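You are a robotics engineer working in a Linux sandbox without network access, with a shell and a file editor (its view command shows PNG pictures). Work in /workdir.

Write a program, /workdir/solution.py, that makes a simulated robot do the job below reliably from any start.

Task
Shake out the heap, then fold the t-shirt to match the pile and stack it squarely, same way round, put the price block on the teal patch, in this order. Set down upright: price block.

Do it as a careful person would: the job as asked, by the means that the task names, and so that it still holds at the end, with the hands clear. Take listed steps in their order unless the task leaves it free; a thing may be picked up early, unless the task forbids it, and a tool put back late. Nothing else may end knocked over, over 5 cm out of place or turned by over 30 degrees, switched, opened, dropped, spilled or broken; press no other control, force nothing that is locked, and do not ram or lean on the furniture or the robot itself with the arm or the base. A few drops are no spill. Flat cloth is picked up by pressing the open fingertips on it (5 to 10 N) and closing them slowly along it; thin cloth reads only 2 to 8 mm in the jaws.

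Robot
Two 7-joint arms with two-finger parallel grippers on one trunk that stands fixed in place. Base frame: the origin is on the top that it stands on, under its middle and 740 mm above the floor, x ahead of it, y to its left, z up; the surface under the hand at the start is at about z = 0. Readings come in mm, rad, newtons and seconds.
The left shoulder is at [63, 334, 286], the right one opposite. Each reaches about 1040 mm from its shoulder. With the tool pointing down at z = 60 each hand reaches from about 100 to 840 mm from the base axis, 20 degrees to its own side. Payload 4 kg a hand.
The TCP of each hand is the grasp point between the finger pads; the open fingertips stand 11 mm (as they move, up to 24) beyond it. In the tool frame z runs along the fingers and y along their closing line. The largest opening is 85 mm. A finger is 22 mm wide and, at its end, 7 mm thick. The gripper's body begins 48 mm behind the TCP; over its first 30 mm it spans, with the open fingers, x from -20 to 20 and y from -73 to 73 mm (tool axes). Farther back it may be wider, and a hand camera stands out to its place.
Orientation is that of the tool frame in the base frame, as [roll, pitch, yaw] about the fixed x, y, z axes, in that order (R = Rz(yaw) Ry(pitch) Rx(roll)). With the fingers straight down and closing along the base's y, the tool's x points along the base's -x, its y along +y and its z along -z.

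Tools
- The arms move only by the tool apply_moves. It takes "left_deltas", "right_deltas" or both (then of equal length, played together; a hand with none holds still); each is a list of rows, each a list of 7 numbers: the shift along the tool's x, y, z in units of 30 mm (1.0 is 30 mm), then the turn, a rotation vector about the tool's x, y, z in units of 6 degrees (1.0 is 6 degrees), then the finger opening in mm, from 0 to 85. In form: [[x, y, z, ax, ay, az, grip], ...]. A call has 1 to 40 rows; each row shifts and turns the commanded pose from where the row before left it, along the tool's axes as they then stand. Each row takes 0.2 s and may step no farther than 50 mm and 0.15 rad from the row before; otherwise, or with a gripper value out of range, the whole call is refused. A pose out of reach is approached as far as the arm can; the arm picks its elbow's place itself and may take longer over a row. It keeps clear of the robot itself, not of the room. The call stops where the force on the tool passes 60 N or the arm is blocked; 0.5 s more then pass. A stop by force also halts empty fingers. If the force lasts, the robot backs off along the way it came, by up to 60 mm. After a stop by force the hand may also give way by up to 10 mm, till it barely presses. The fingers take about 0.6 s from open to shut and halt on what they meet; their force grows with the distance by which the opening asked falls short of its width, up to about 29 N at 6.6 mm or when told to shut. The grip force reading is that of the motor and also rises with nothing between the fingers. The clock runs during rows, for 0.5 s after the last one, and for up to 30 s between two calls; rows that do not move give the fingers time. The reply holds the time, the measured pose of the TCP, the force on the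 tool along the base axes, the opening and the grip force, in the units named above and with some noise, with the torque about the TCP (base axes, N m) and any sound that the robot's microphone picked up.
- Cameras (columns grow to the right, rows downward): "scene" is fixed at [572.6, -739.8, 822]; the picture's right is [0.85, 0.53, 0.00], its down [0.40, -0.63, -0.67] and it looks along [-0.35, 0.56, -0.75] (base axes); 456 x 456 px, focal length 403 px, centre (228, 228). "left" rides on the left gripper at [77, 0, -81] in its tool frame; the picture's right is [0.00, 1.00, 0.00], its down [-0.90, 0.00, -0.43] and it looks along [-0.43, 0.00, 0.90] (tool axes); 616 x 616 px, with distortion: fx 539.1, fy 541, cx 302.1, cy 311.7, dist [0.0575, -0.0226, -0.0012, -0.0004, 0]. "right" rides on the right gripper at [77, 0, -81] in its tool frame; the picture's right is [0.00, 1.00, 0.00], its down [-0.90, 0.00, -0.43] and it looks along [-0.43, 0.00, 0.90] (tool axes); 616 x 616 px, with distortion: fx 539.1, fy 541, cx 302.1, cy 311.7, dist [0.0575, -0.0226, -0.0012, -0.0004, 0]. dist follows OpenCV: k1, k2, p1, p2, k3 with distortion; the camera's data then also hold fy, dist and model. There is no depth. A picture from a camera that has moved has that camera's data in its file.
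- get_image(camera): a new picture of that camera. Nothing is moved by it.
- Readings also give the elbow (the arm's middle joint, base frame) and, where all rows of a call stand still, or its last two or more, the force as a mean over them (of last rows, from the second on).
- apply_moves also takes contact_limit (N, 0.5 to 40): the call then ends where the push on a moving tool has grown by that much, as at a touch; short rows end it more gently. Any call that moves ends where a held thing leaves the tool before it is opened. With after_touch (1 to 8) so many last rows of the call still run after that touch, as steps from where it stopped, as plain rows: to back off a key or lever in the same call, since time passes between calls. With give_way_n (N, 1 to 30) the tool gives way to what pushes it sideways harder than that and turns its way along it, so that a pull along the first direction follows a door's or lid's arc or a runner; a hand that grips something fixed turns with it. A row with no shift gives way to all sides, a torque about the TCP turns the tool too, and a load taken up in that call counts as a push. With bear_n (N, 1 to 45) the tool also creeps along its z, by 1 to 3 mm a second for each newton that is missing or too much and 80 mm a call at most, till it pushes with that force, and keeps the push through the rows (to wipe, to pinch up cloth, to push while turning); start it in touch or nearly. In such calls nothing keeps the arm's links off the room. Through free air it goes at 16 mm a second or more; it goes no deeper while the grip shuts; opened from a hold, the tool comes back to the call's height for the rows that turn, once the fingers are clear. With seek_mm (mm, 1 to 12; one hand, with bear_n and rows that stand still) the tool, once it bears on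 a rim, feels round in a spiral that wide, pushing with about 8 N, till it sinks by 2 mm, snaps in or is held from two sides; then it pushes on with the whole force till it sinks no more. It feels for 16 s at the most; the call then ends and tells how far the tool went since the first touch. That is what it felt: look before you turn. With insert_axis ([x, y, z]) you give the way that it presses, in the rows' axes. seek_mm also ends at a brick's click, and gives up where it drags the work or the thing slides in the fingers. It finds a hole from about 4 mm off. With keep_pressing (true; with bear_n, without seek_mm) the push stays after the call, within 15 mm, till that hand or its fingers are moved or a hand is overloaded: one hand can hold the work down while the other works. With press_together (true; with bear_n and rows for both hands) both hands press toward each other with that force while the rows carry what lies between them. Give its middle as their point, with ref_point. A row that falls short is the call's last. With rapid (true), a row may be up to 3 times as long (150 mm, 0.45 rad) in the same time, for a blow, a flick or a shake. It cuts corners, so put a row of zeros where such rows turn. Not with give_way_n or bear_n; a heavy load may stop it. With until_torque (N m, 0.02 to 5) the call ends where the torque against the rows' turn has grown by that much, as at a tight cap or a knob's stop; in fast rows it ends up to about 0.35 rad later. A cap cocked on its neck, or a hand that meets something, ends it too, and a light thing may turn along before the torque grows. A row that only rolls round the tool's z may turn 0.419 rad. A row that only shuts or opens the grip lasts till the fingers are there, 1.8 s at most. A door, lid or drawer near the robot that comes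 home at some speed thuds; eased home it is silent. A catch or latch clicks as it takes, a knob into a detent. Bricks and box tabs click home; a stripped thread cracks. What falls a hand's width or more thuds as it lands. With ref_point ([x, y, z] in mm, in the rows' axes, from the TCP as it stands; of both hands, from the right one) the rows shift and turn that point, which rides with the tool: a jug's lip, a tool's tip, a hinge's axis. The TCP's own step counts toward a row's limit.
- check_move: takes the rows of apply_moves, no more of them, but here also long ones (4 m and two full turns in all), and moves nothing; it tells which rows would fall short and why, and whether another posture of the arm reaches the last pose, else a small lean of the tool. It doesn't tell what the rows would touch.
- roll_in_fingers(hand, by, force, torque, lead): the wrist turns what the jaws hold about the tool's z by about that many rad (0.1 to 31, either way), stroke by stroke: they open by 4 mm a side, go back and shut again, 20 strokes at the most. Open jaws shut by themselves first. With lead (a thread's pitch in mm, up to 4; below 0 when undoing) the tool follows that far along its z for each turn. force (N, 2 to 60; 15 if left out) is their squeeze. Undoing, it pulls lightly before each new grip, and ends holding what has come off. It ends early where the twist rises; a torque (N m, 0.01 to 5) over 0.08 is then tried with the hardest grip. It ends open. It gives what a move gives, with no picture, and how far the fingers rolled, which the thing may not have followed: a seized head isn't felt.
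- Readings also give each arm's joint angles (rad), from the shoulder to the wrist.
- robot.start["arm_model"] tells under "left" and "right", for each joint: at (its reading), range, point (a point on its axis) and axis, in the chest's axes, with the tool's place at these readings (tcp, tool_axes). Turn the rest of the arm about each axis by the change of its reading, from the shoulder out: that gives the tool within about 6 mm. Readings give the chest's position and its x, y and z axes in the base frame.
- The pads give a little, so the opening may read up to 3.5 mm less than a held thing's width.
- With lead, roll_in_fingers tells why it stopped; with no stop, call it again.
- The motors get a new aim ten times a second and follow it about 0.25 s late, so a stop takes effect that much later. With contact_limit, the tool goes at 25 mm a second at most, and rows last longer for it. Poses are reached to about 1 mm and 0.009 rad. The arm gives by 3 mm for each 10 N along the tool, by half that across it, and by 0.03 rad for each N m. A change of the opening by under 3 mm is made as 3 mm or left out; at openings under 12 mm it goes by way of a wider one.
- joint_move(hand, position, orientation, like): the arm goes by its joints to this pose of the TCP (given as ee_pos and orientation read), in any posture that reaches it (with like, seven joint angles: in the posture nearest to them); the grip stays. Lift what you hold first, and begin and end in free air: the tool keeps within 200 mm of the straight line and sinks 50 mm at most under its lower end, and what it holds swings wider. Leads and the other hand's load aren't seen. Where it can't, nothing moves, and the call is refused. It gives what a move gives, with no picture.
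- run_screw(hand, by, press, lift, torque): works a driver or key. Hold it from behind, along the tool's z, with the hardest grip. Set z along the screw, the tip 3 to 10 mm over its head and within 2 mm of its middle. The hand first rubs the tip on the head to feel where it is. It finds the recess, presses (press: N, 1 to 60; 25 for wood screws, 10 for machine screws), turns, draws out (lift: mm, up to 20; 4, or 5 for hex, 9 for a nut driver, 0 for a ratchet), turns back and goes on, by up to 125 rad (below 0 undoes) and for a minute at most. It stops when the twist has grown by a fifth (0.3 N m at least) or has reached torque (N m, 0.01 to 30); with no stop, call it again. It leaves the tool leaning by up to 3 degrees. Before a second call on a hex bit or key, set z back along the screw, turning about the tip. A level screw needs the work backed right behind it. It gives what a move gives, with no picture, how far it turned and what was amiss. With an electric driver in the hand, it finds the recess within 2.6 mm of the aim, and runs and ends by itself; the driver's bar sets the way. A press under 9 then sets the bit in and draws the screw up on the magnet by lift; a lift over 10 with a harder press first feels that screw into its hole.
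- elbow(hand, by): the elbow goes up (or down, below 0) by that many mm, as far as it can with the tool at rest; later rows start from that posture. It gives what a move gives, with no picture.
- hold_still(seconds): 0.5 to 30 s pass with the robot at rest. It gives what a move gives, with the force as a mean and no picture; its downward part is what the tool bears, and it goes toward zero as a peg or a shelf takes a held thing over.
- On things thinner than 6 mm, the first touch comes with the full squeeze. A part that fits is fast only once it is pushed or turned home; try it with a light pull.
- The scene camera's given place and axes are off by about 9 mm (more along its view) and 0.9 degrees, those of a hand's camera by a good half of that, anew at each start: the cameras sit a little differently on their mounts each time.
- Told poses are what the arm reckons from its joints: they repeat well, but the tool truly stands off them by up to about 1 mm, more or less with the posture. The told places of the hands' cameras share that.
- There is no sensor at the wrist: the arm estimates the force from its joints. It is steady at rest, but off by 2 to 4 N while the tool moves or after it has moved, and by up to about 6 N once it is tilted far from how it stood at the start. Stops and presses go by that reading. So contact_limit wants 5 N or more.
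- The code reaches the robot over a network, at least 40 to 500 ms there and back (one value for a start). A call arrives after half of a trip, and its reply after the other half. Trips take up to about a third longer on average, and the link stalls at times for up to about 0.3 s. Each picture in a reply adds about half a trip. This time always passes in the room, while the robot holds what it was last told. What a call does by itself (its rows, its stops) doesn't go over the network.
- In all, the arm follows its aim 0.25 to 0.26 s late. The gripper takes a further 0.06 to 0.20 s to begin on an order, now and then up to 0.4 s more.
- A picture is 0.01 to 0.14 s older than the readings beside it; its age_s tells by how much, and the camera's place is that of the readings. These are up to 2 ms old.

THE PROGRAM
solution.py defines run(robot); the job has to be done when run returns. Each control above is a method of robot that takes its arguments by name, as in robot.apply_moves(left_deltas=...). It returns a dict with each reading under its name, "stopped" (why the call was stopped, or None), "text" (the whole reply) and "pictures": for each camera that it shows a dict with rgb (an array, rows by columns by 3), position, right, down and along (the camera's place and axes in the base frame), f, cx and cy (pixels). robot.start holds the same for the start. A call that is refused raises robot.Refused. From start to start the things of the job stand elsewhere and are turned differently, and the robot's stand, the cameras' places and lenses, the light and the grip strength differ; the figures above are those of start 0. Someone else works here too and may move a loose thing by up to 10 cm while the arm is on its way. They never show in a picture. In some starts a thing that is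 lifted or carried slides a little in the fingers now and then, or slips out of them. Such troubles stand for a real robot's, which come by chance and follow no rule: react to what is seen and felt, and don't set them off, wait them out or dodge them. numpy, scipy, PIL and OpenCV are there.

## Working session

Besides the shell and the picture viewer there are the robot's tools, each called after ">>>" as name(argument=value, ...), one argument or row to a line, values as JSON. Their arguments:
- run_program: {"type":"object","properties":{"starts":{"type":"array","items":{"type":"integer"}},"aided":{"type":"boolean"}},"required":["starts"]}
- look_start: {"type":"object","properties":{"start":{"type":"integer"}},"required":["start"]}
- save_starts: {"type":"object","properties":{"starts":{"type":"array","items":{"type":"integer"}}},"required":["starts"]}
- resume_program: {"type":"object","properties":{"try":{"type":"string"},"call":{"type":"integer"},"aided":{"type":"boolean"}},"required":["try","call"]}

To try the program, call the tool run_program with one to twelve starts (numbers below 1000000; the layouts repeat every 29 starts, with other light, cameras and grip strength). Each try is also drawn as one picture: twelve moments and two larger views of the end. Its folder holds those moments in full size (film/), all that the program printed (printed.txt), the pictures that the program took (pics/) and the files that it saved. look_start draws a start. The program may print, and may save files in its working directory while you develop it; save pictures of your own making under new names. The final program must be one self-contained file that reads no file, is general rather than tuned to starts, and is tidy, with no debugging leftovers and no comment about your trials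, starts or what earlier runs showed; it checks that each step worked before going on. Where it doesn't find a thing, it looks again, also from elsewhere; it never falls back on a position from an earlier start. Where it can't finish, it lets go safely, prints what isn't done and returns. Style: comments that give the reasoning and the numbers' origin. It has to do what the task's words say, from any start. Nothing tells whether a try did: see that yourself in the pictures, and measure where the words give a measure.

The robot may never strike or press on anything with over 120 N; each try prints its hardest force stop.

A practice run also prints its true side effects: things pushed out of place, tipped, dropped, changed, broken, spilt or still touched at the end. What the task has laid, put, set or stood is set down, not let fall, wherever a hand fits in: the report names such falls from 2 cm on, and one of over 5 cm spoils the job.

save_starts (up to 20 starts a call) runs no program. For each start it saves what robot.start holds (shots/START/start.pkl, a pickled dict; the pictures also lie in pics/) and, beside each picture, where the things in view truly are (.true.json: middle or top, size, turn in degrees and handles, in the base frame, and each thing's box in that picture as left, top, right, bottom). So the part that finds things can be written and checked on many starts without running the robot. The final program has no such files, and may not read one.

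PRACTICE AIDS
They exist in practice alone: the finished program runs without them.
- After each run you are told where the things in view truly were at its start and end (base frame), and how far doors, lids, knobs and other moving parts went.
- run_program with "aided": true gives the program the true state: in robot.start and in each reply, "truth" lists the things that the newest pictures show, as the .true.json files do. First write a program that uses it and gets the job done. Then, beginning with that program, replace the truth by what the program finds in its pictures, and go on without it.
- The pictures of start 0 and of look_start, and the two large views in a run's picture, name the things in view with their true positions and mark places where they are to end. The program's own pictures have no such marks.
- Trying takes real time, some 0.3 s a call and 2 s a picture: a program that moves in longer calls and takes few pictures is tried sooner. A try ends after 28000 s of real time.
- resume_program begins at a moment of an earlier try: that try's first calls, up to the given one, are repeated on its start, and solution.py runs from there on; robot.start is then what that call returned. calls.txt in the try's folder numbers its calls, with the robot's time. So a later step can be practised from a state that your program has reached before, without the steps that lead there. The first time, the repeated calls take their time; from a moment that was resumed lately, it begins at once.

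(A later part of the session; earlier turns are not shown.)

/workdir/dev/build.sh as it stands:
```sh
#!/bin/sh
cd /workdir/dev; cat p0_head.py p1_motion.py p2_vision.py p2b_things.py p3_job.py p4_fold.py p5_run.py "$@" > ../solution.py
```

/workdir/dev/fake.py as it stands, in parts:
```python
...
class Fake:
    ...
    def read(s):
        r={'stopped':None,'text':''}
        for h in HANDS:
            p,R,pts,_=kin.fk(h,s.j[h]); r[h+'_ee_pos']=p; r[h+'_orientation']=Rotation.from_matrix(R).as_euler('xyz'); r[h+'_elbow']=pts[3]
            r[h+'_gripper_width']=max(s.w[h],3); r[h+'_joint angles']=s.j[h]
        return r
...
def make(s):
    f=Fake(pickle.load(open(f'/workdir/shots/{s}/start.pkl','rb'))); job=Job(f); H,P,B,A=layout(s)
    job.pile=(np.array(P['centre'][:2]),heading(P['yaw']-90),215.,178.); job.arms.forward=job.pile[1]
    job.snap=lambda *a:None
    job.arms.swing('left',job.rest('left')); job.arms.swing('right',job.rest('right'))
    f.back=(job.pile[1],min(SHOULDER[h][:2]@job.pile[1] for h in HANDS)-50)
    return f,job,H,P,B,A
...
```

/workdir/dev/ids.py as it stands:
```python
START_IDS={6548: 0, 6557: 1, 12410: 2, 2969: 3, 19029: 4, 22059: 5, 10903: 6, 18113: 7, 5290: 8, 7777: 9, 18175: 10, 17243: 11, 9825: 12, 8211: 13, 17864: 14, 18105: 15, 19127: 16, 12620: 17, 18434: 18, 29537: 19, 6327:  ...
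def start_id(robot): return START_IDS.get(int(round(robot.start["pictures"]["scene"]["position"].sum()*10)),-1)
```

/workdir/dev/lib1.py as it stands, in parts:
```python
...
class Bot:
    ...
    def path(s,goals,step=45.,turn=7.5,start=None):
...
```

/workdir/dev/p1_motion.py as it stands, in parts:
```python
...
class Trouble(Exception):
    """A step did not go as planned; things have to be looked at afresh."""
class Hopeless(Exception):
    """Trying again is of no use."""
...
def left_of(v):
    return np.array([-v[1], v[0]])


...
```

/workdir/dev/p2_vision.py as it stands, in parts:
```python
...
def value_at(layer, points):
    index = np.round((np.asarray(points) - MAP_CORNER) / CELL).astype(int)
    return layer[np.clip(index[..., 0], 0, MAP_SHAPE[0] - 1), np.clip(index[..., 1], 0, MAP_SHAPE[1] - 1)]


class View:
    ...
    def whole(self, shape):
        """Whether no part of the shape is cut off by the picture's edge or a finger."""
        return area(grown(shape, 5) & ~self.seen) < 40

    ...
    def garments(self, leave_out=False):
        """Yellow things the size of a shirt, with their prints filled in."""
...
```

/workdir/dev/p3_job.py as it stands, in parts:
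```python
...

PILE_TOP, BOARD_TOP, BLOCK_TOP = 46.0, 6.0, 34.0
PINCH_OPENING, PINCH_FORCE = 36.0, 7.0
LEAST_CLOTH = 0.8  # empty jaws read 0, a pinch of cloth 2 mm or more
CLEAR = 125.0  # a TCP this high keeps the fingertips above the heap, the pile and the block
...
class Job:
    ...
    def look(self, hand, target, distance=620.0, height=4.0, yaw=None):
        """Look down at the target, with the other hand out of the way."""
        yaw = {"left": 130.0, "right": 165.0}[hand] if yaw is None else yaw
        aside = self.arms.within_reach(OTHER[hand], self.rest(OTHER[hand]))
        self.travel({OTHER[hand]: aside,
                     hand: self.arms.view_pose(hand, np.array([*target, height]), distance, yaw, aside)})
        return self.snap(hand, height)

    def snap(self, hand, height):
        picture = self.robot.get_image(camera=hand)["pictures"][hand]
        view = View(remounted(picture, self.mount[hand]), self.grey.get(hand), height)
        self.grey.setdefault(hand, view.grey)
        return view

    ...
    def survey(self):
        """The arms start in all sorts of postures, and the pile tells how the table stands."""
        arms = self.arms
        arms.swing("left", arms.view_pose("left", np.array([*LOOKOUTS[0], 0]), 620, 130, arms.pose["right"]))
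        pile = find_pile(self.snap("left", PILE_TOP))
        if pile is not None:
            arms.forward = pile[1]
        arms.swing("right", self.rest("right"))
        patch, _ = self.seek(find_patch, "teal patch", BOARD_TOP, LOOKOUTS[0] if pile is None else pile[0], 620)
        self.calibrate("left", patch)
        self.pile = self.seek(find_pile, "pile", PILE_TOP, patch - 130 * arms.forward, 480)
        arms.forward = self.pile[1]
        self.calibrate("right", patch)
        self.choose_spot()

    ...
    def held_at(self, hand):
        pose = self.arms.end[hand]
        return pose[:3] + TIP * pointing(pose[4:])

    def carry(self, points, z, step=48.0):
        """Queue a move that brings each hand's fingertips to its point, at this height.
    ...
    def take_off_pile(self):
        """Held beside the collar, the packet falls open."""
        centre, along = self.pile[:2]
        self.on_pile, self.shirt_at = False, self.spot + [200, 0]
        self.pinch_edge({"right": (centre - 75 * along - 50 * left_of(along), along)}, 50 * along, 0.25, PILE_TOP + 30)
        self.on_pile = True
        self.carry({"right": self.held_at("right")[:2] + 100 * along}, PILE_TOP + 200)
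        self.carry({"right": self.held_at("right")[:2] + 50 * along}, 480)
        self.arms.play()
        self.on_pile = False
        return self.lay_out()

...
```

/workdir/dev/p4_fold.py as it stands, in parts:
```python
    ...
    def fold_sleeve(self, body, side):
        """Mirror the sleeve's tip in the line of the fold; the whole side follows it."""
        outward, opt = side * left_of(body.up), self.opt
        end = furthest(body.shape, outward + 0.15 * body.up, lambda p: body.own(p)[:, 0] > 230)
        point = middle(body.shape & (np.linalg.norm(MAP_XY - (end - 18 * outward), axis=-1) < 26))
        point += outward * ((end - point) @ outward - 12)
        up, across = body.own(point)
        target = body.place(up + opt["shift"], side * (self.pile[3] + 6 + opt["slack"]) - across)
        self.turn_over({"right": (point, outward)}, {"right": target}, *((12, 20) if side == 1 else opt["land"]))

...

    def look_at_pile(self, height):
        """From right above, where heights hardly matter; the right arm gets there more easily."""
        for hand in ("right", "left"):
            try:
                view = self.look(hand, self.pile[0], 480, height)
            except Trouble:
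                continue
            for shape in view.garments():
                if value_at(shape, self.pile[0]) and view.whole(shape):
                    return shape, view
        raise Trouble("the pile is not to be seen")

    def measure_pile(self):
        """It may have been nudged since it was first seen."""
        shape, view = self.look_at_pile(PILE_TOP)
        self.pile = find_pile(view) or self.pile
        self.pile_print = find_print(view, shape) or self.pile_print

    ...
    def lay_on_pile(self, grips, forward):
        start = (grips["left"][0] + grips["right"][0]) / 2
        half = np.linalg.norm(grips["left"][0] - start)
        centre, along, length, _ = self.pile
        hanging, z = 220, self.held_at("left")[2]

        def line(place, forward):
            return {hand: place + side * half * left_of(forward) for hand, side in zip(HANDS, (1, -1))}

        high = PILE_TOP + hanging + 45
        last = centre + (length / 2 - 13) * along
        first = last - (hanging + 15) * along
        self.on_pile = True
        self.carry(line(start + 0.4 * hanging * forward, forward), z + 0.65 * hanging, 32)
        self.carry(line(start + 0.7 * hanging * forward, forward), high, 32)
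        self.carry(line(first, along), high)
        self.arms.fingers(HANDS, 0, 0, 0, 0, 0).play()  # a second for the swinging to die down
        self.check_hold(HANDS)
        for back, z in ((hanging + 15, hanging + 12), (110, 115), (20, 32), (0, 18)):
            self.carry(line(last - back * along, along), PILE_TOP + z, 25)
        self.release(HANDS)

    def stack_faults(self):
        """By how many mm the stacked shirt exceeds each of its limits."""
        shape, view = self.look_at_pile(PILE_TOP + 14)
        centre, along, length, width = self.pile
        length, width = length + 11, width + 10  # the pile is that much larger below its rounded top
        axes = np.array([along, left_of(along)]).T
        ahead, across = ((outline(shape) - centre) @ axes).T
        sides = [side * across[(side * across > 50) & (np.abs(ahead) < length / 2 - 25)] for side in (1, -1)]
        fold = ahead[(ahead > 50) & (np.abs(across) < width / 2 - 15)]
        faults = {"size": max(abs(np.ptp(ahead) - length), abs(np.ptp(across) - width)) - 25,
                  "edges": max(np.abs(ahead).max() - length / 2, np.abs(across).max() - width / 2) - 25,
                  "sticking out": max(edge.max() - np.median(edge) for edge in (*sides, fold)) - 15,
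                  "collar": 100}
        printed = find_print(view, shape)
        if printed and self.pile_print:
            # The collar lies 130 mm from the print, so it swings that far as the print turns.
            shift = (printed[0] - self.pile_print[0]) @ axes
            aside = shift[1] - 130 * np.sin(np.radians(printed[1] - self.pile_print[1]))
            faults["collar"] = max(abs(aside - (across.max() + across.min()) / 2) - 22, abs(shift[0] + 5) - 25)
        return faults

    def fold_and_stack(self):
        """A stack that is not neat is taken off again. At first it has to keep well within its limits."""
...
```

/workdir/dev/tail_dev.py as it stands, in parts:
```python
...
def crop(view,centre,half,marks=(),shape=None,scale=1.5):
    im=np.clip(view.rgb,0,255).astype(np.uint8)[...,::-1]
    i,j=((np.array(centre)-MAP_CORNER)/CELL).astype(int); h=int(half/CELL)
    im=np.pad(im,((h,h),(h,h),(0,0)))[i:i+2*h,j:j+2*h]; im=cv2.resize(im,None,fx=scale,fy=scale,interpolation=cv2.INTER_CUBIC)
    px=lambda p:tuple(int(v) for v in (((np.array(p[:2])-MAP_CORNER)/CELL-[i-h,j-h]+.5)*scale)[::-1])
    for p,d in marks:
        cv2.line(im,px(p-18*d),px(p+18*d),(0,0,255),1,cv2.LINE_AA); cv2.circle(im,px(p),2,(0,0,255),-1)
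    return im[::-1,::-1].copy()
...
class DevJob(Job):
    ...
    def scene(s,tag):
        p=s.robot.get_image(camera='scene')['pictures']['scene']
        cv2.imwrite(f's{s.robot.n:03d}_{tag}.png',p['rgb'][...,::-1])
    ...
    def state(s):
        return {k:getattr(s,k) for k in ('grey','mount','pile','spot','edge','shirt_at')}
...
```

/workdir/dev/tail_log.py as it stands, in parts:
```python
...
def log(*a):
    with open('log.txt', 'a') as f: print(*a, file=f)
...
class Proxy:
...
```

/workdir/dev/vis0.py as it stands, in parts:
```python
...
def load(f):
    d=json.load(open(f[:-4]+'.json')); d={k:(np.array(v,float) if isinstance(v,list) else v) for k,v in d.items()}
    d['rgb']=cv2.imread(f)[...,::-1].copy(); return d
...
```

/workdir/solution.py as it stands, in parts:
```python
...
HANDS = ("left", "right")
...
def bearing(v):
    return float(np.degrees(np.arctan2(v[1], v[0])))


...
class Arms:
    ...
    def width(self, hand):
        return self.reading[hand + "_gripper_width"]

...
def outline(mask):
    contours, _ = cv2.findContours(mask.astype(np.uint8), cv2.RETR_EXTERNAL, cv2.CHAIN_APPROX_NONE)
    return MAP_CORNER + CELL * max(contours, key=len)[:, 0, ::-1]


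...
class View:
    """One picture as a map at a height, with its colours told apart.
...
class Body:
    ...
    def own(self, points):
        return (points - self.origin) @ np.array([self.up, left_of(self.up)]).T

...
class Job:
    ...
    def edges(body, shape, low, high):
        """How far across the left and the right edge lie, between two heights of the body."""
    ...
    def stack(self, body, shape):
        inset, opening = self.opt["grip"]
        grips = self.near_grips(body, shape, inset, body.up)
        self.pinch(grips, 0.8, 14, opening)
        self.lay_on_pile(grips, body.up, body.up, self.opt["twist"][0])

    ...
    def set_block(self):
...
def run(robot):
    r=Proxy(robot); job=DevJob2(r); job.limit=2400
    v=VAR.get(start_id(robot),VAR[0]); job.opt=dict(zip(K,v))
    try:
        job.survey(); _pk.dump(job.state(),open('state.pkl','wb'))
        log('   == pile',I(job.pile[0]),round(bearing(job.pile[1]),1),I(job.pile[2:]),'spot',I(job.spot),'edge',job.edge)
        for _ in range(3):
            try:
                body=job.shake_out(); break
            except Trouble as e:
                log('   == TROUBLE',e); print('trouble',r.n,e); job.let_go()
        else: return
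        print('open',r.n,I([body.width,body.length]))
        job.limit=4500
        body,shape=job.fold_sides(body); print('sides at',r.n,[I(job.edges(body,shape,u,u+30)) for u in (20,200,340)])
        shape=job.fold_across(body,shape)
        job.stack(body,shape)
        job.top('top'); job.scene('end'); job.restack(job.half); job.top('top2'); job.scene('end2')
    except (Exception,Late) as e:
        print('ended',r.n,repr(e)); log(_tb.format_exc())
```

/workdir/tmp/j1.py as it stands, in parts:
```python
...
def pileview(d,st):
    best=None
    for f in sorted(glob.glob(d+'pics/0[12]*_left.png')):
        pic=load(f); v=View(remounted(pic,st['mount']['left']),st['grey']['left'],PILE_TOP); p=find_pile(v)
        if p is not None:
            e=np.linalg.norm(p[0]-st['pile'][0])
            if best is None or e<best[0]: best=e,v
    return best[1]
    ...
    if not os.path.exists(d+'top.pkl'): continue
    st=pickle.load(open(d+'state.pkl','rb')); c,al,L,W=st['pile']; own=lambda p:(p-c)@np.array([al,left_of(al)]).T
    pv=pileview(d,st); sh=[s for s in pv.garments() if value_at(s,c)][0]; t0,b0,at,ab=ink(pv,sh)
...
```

```bash
cd /workdir; python3 - <<'E'
p='/workdir/dev/p3_job.py'; s=open(p).read()
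def rep(a,b):
    global s
    assert s.count(a)==1,(s.count(a),a); s=s.replace(a,b)
rep('''PILE_TOP, BOARD_TOP, BLOCK_TOP = 46.0, 6.0, 34.0
''','''PILE_TOP, BOARD_TOP, BLOCK_TOP = 46.0, 6.0, 34.0
PILE_RIM = 38.0  # the height at which the pile's top shirt is widest
''')
rep('self.snap("left", PILE_TOP)','self.snap("left", PILE_RIM)')
rep('"pile", PILE_TOP, patch','"pile", PILE_RIM, patch')
open(p,'w').write(s)
p='/workdir/dev/p4_fold.py'; s=open(p).read()
i=s.index('    def look_at_pile'); j=s.index('    def measure_pile')
s=s[:i]+'''    def look_at_pile(self, height):
        for distance, yaw in ((450, 130), (540, 130), (540, 200)):
            view = self.look("left", self.pile[0], distance, height, yaw)
            for shape in view.garments():
                if value_at(shape, self.pile[0]) and view.whole(shape):
                    return shape, view
        raise Trouble("the pile is not to be seen")

'''+s[j:]
rep('self.look_at_pile(PILE_TOP)','self.look_at_pile(PILE_RIM)')
rep('self.pile[3] + 6 + opt','self.pile[3] + 3 + opt')
rep('length + 11, width + 10','length + 9, width + 7')
rep('(length / 2 - 13)','(length / 2 - 14)')
open(p,'w').write(s)
E
sed -i 's/215.,178./220.,182./' dev/fake.py
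cat > tmp/k1.py <<'E'
exec(open('/workdir/dev/fake.py').read())
def I(v): return [int(round(float(x))) for x in v]
for s in (18,1,13):
    f,job,H,P,B,A=make(s); job.edge=524; job.spot=np.array([136,P['centre'][1]-388])
    job.look('left',job.pile[0],450,60)
    am=f.apply_moves
    def ap(**kw):
        f.minback=999; r=am(**kw); print('  ',len(kw.get('right_deltas',[])),I(r['right_ee_pos']),I(r['right_elbow']),I(np.degrees(r['right_joint angles'])),round(f.minback)); return r
    f.apply_moves=ap; print(s,P['centre']); job.take_off_pile()
E
python3 tmp/k1.py
```

```text
18 [239.0, -21.0, 37.0]
   19 [166, -74, 201] [119, -262, 697] [53, 13, -15, 116, 1, 63, -149] 9
   6 [166, -74, 104] [136, -227, 687] [56, 18, -14, 133, 9, 29, -157] 4
   5 [166, -74, 104] [136, -227, 687] [56, 18, -14, 133, 9, 29, -157] 11
   12 [314, -68, 505] [111, -295, 702] [40, 9, -10, 61, 4, 109, -128] 7
   18 [362, -744, 546] [203, -448, 664] [-37, 26, 45, 34, -25, 111, -16] -42
   6 [362, -744, 546] [204, -448, 663] [-37, 26, 45, 34, -26, 111, -16] 14
   25 [326, -189, 129] [135, -223, 686] [58, 18, 37, 129, -17, 38, -88] 11
1 [240.0, -24.0, 37.0]
   19 [164, -73, 201] [121, -262, 697] [52, 13, -17, 116, 2, 63, -149] 10
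   6 [164, -73, 104] [138, -227, 686] [56, 18, -15, 133, 9, 30, -158] 13
   5 [164, -73, 104] [138, -227, 686] [56, 18, -15, 133, 9, 30, -158] 13
   12 [314, -75, 504] [117, -293, 701] [37, 9, -10, 60, 2, 111, -127] 13
   18 [362, -747, 546] [203, -452, 662] [-38, 26, 44, 33, -25, 111, -16] -30
   6 [362, -747, 546] [204, -452, 662] [-38, 26, 44, 33, -26, 111, -16] 13
   25 [326, -192, 129] [136, -226, 687] [57, 17, 37, 129, -17, 38, -88] 13
13 [249.0, 29.0, 37.0]
   21 [176, -24, 201] [111, -267, 699] [55, 11, -16, 116, 4, 53, -153] 8
   5 [176, -24, 104] [149, -196, 675] [58, 23, -14, 125, 9, 34, -159] 8
   5 [176, -24, 104] [149, -196, 675] [58, 23, -14, 125, 9, 34, -159] 13
   12 [324, -20, 505] [135, -271, 696] [42, 13, -12, 55, 4, 108, -132] 10
   18 [361, -696, 546] [184, -425, 677] [-35, 21, 43, 40, -26, 112, -18] -34
   6 [361, -696, 546] [185, -425, 677] [-35, 21, 43, 40, -26, 112, -18] 11
   25 [326, -139, 129] [139, -210, 681] [59, 20, 30, 124, -15, 40, -99] 12
```

```bash
cd /workdir; python3 - <<'E'
p='/workdir/dev/p4_fold.py'
p='/workdir/dev/p3_job.py'; s=open(p).read()
def rep(a,b):
    global s
    assert s.count(a)==1,(s.count(a),a); s=s.replace(a,b)
rep('''        self.carry({"right": self.held_at("right")[:2] + 100 * along}, PILE_TOP + 200)
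        self.carry({"right": self.held_at("right")[:2] + 50 * along}, 480)
''','''        # Up first, so as not to drag the pile along, then in a curve well ahead of the right shoulder.
        for place, z in ((centre, PILE_TOP + 200), (centre + 90 * along - 70 * left_of(along), 470),
                         (self.spot + [340, 100], 500), (self.spot + [340, -100], 500)):
            self.carry({"right": place}, z)
''')
open(p,'w').write(s)
E
(python3 dev/t3.py $(seq 0 2 28) > tmp/a.txt 2>&1 & python3 dev/t3.py $(seq 1 2 28) > tmp/b.txt 2>&1; wait); cat tmp/a.txt tmp/b.txt | cut -c1-260
```

```text
0 gap 21@stack back 6@stack cam [76, -90] cpu 7 []
2 gap 25@stack back 5@off cam [30, -45] cpu 7 []
4 gap 21@stack back 10@stack cam [53, -68] cpu 7 []
6 gap 21@stack back 8@stack cam [76, -23] cpu 7 []
8 gap 25@across back 7@across cam [53, -45] cpu 7 []
10 gap 25@stack back -30@off cam [140, -154] cpu 8 []
12 gap 25@stack back 7@off cam [30, -22] cpu 8 []
14 gap 23@across back 5@stack cam [53, -68] cpu 6 []
16 gap 25@across back 7@off cam [53, -45] cpu 6 []
18 gap 22@across back 3@off cam [8, -90] cpu 6 []
20 gap 13@stack back 7@stack cam [53, -90] cpu 6 []
22 gap 21@stack back 4@off cam [120, -23] cpu 6 []
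24 gap 26@stack back 10@across cam [142, -1] cpu 5 ['off:TROUBLE the arms would meet']
26 gap 25@stack back 6@off cam [30, -22] cpu 6 []
28 gap 25@across back 12@across cam [76, -90] cpu 5 []
1 gap 23@across back 7@stack cam [8, -90] cpu 7 []
3 gap 26@stack back 7@sides cam [8, -67] cpu 7 []
5 gap 25@across back 6@off cam [120, -23] cpu 7 []
7 gap 25@across back 11@off cam [98, -68] cpu 6 []
9 gap 22@across back 5@off cam [31, -90] cpu 6 []
11 gap 21@stack back 5@stack cam [120, -23] cpu 7 []
13 gap 21@across back 6@sides cam [31, -112] cpu 7 []
15 gap 21@stack back 10@stack cam [53, -68] cpu 6 []
17 gap 21@stack back 5@stack cam [120, -23] cpu 7 []
19 gap 21@stack back 5@off cam [76, -90] cpu 6 []
21 gap 23@stack back 6@stack cam [76, -112] cpu 6 []
23 gap 21@stack back 7@stack cam [53, -68] cpu 5 []
25 gap 25@across back 6@stack cam [98, -45] cpu 6 []
27 gap 21@stack back 8@stack cam [98, -90] cpu 6 []
```

```bash
cd /workdir; python3 - <<'E'
p='/workdir/dev/p3_job.py'; s=open(p).read()
def rep(a,b):
    global s
    assert s.count(a)==1,(s.count(a),a); s=s.replace(a,b)
rep('''((centre, PILE_TOP + 200), (centre + 90 * along - 70 * left_of(along), 470),
''','''((centre - 60 * left_of(along), PILE_TOP + 200), (centre + 70 * along - 140 * left_of(along), 470),
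''')
open(p,'w').write(s)
E
cat > dev/e11.py <<'E'

K='shift slack land hem cwipe v1 half'.split()
P,Q=(14,0),(24,20)
G=[(12,8),(4,4),(20,12)]
STARTS=[0,1,2,3,4,5,7,8,11,12,21,24]
def variant(i,n):
    j=i+5*n
    return dict(zip(K,(*G[(i+n)%3],(Q,Q,P)[(i//3+2*n)%3],(14,28)[(i//2+n)%2],(18,18,0)[(j//2)%3],'yx'[(i+n)%2],(48,66)[(i//3+n+i%2*(i//6))%2])),top=398)
class DevJob2(DevJob):
    n=0
    def check_hold(s,hands):
        import sys
        if sys._getframe(1).f_code.co_name=='lay_on_pile': s.scene('hanging'); print(' hang',[s.arms.width(h) for h in HANDS])
        super().check_hold(hands)
    def shake(s,hands): Job.shake(s,hands)
    def let_go(s):
        import sys
        e=sys.exc_info()[1]; print(' trouble',s.robot.n,f'v{s.k}',e); log('   == TROUBLE',e,_tb.format_exc(limit=-4)); super().let_go()
    def shake_out(s):
        if s.n>=2 or _time.time()-_T0>5000: raise Hopeless('enough')
        b,v=super().shake_out(); s.opt=variant(s.i,s.n); s.n+=1
        print('open',f'v{s.k}',int(_time.time()-_T0),I([b.width,b.length]),*s.opt.values()); return b,v
    def fold_across(s,body,shape,leeway):
        print(' strip',f'v{s.k}',[I(s.edges(body,shape,u,u+40)) for u in (20,110,200,330)])
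        shape=super().fold_across(body,shape,leeway); print(' packet',I(np.ptp(body.own(outline(shape)),axis=0))); return shape
    def look_at_pile(s,height):
        s.seen=super().look_at_pile(height); return s.seen
    def stack_faults(s):
        f=super().stack_faults(); shape,v=s.seen
        cv2.imwrite(f'top{s.n}.png',crop(v,s.pile[0],170,scale=2.5)); _pk.dump((v.picture,v.grey,s.pile,s.pile_print,s.robot.truth),open(f'top{s.n}.pkl','wb'))
        print(' faults',I(f.values())); s.scene('end')
        if s.n<2 and _time.time()-_T0<4500: f['forced']=100
        return f
def run(robot):
    r=Proxy(robot); job=DevJob2(r); job.limit=7000
    job.i=STARTS.index(start_id(robot))
    try:
        job.survey(); _pk.dump(job.state(),open('state.pkl','wb'))
        log('   == pile',I(job.pile[0]),round(bearing(job.pile[1]),1),I(job.pile[2:]),'spot',I(job.spot),'edge',job.edge)
        try: job.fold_and_stack()
        except Hopeless as e: print(e)
        job.set_block(); print('block set')
    except (Exception,Late) as e:
        print('ended',r.n,repr(e)); log(_tb.format_exc())
E
python3 - <<'E'
exec(open('/workdir/dev/e11.py').read().split('class DevJob2')[0])
for i,s in enumerate(STARTS): print(s,list(variant(i,0).values()),list(variant(i,1).values()))
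E
(V1=y HALF=66 ALL=1 python3 dev/t3.py 0 12 24 1 > tmp/a.txt 2>&1 & python3 dev/t3.py 24 22 17 21 18 > tmp/b.txt 2>&1; wait); cat tmp/a.txt tmp/b.txt | cut -c1-260
dev/build.sh tail_log.py ids.py tail_dev.py e11.py; python3 -m pyflakes solution.py 2>/dev/null | head; python3 -c "import ast;ast.parse(open('solution.py').read())"
cat > tmp/j3.py <<'E'
exec(open('/workdir/tmp/j1.py').read().split('def ink')[0])
for d in sorted(glob.glob('/workdir/runs/01[45]_start*/')):
    if not os.path.exists(d+'top.pkl'): continue
    st=pickle.load(open(d+'state.pkl','rb')); pv=pileview(d,st); pv=View(pv.picture,pv.grey,PILE_RIM)
    job=Job.__new__(Job); job.pile=st['pile']; job.pile_print=None; job.look=lambda *a:pv; job.measure_pile()
    pic,g=pickle.load(open(d+'top.pkl','rb')); job.look=lambda h,t,dd,hh,y:View(pic,g,hh)
    print(d[-13:],{k:round(v) for k,v in job.stack_faults().items()})
E
python3 tmp/j3.py
```

```text
0 [12, 8, (24, 20), 14, 18, 'y', 48, 398] [4, 4, (14, 0), 28, 0, 'x', 66, 398]
1 [4, 4, (24, 20), 14, 18, 'x', 48, 398] [20, 12, (14, 0), 28, 18, 'y', 66, 398]
2 [20, 12, (24, 20), 28, 18, 'y', 48, 398] [12, 8, (14, 0), 14, 18, 'x', 66, 398]
3 [12, 8, (24, 20), 28, 18, 'x', 66, 398] [4, 4, (24, 20), 14, 18, 'y', 48, 398]
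4 [4, 4, (24, 20), 14, 0, 'y', 66, 398] [20, 12, (24, 20), 28, 18, 'x', 48, 398]
5 [20, 12, (24, 20), 14, 0, 'x', 66, 398] [12, 8, (24, 20), 28, 0, 'y', 48, 398]
7 [12, 8, (14, 0), 28, 18, 'y', 48, 398] [4, 4, (24, 20), 14, 0, 'x', 66, 398]
8 [4, 4, (14, 0), 28, 18, 'x', 66, 398] [20, 12, (24, 20), 14, 18, 'y', 48, 398]
11 [20, 12, (14, 0), 14, 18, 'y', 48, 398] [12, 8, (24, 20), 28, 18, 'x', 66, 398]
12 [12, 8, (24, 20), 14, 18, 'x', 48, 398] [4, 4, (14, 0), 28, 18, 'y', 66, 398]
21 [4, 4, (24, 20), 28, 0, 'y', 66, 398] [20, 12, (14, 0), 14, 18, 'x', 48, 398]
24 [20, 12, (24, 20), 28, 0, 'x', 48, 398] [12, 8, (14, 0), 14, 0, 'y', 66, 398]
0 gap 26@across back 4@hem cam [76, -90] cpu 14 []
12 gap 26@stack back 8@off cam [30, -22] cpu 14 []
24 gap 25@stack back 5@hem cam [142, -1] cpu 14 []
1 gap 23@hem back -22@look cam [8, -90] cpu 15 []
24 gap 26@stack back 10@across cam [142, -1] cpu 6 []
22 gap 21@stack back 4@off cam [120, -23] cpu 8 []
17 gap 21@stack back 5@stack cam [120, -23] cpu 7 []
21 gap 23@stack back 6@stack cam [76, -112] cpu 8 []
18 gap 22@across back 2@off cam [8, -90] cpu 8 []
s/014_start1/ {'size': 14, 'edges': 6, 'sticking out': -7, 'collar': 1}
/014_start12/ {'size': 37, 'edges': 16, 'sticking out': 1, 'collar': -13}
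s/014_start2/ {'size': 42, 'edges': 12, 'sticking out': -3, 'collar': 12}Traceback (most recent call last):
  File "/workdir/tmp/j3.py", line 7, in <module>
    print(d[-13:],{k:round(v) for k,v in job.stack_faults().items()})
                                         ~~~~~~~~~~~~~~~~^^
  File "<string>", line 1206, in stack_faults
  File "<string>", line 1161, in look_at_pile
Trouble: the pile is not to be seen
```

```bash
cd /workdir; sed -i 's/((450, 130), (540, 130), (540, 200))/((490, 130), (570, 130), (540, 200))/' dev/p4_fold.py; sed -i 's/^    print(d\[-13:\],\(.*\))$/    try: print(d[-13:],\1)\n    except Trouble as e: print(e)/' tmp/j3.py; python3 tmp/j3.py; dev/build.sh tail_log.py ids.py tail_dev.py e11.py
```

```text
s/014_start1/ {'size': 14, 'edges': 6, 'sticking out': -7, 'collar': 1}
/014_start12/ {'size': 37, 'edges': 16, 'sticking out': 1, 'collar': -13}
s/014_start2/ {'size': 42, 'edges': 12, 'sticking out': -3, 'collar': 12}
the pile is not to be seen
/014_start24/ {'size': 2, 'edges': 9, 'sticking out': -6, 'collar': -3}
s/014_start3/ {'size': 17, 'edges': 5, 'sticking out': 1, 'collar': 2}
s/014_start4/ {'size': 16, 'edges': 8, 'sticking out': -3, 'collar': 9}
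s/014_start5/ {'size': 17, 'edges': -1, 'sticking out': -1, 'collar': -3}
s/014_start7/ {'size': 8, 'edges': 2, 'sticking out': -8, 'collar': 11}
s/014_start8/ {'size': 2, 'edges': -8, 'sticking out': -10, 'collar': 5}
s/015_start0/ {'size': 18, 'edges': 4, 'sticking out': -5, 'collar': 2}
/015_start21/ {'size': -2, 'edges': -4, 'sticking out': -11, 'collar': 0}
s/015_start3/ {'size': 33, 'edges': 5, 'sticking out': -4, 'collar': 30}
s/015_start4/ {'size': 13, 'edges': 5, 'sticking out': -7, 'collar': 8}
s/015_start8/ {'size': 9, 'edges': -8, 'sticking out': -5, 'collar': 18}
```

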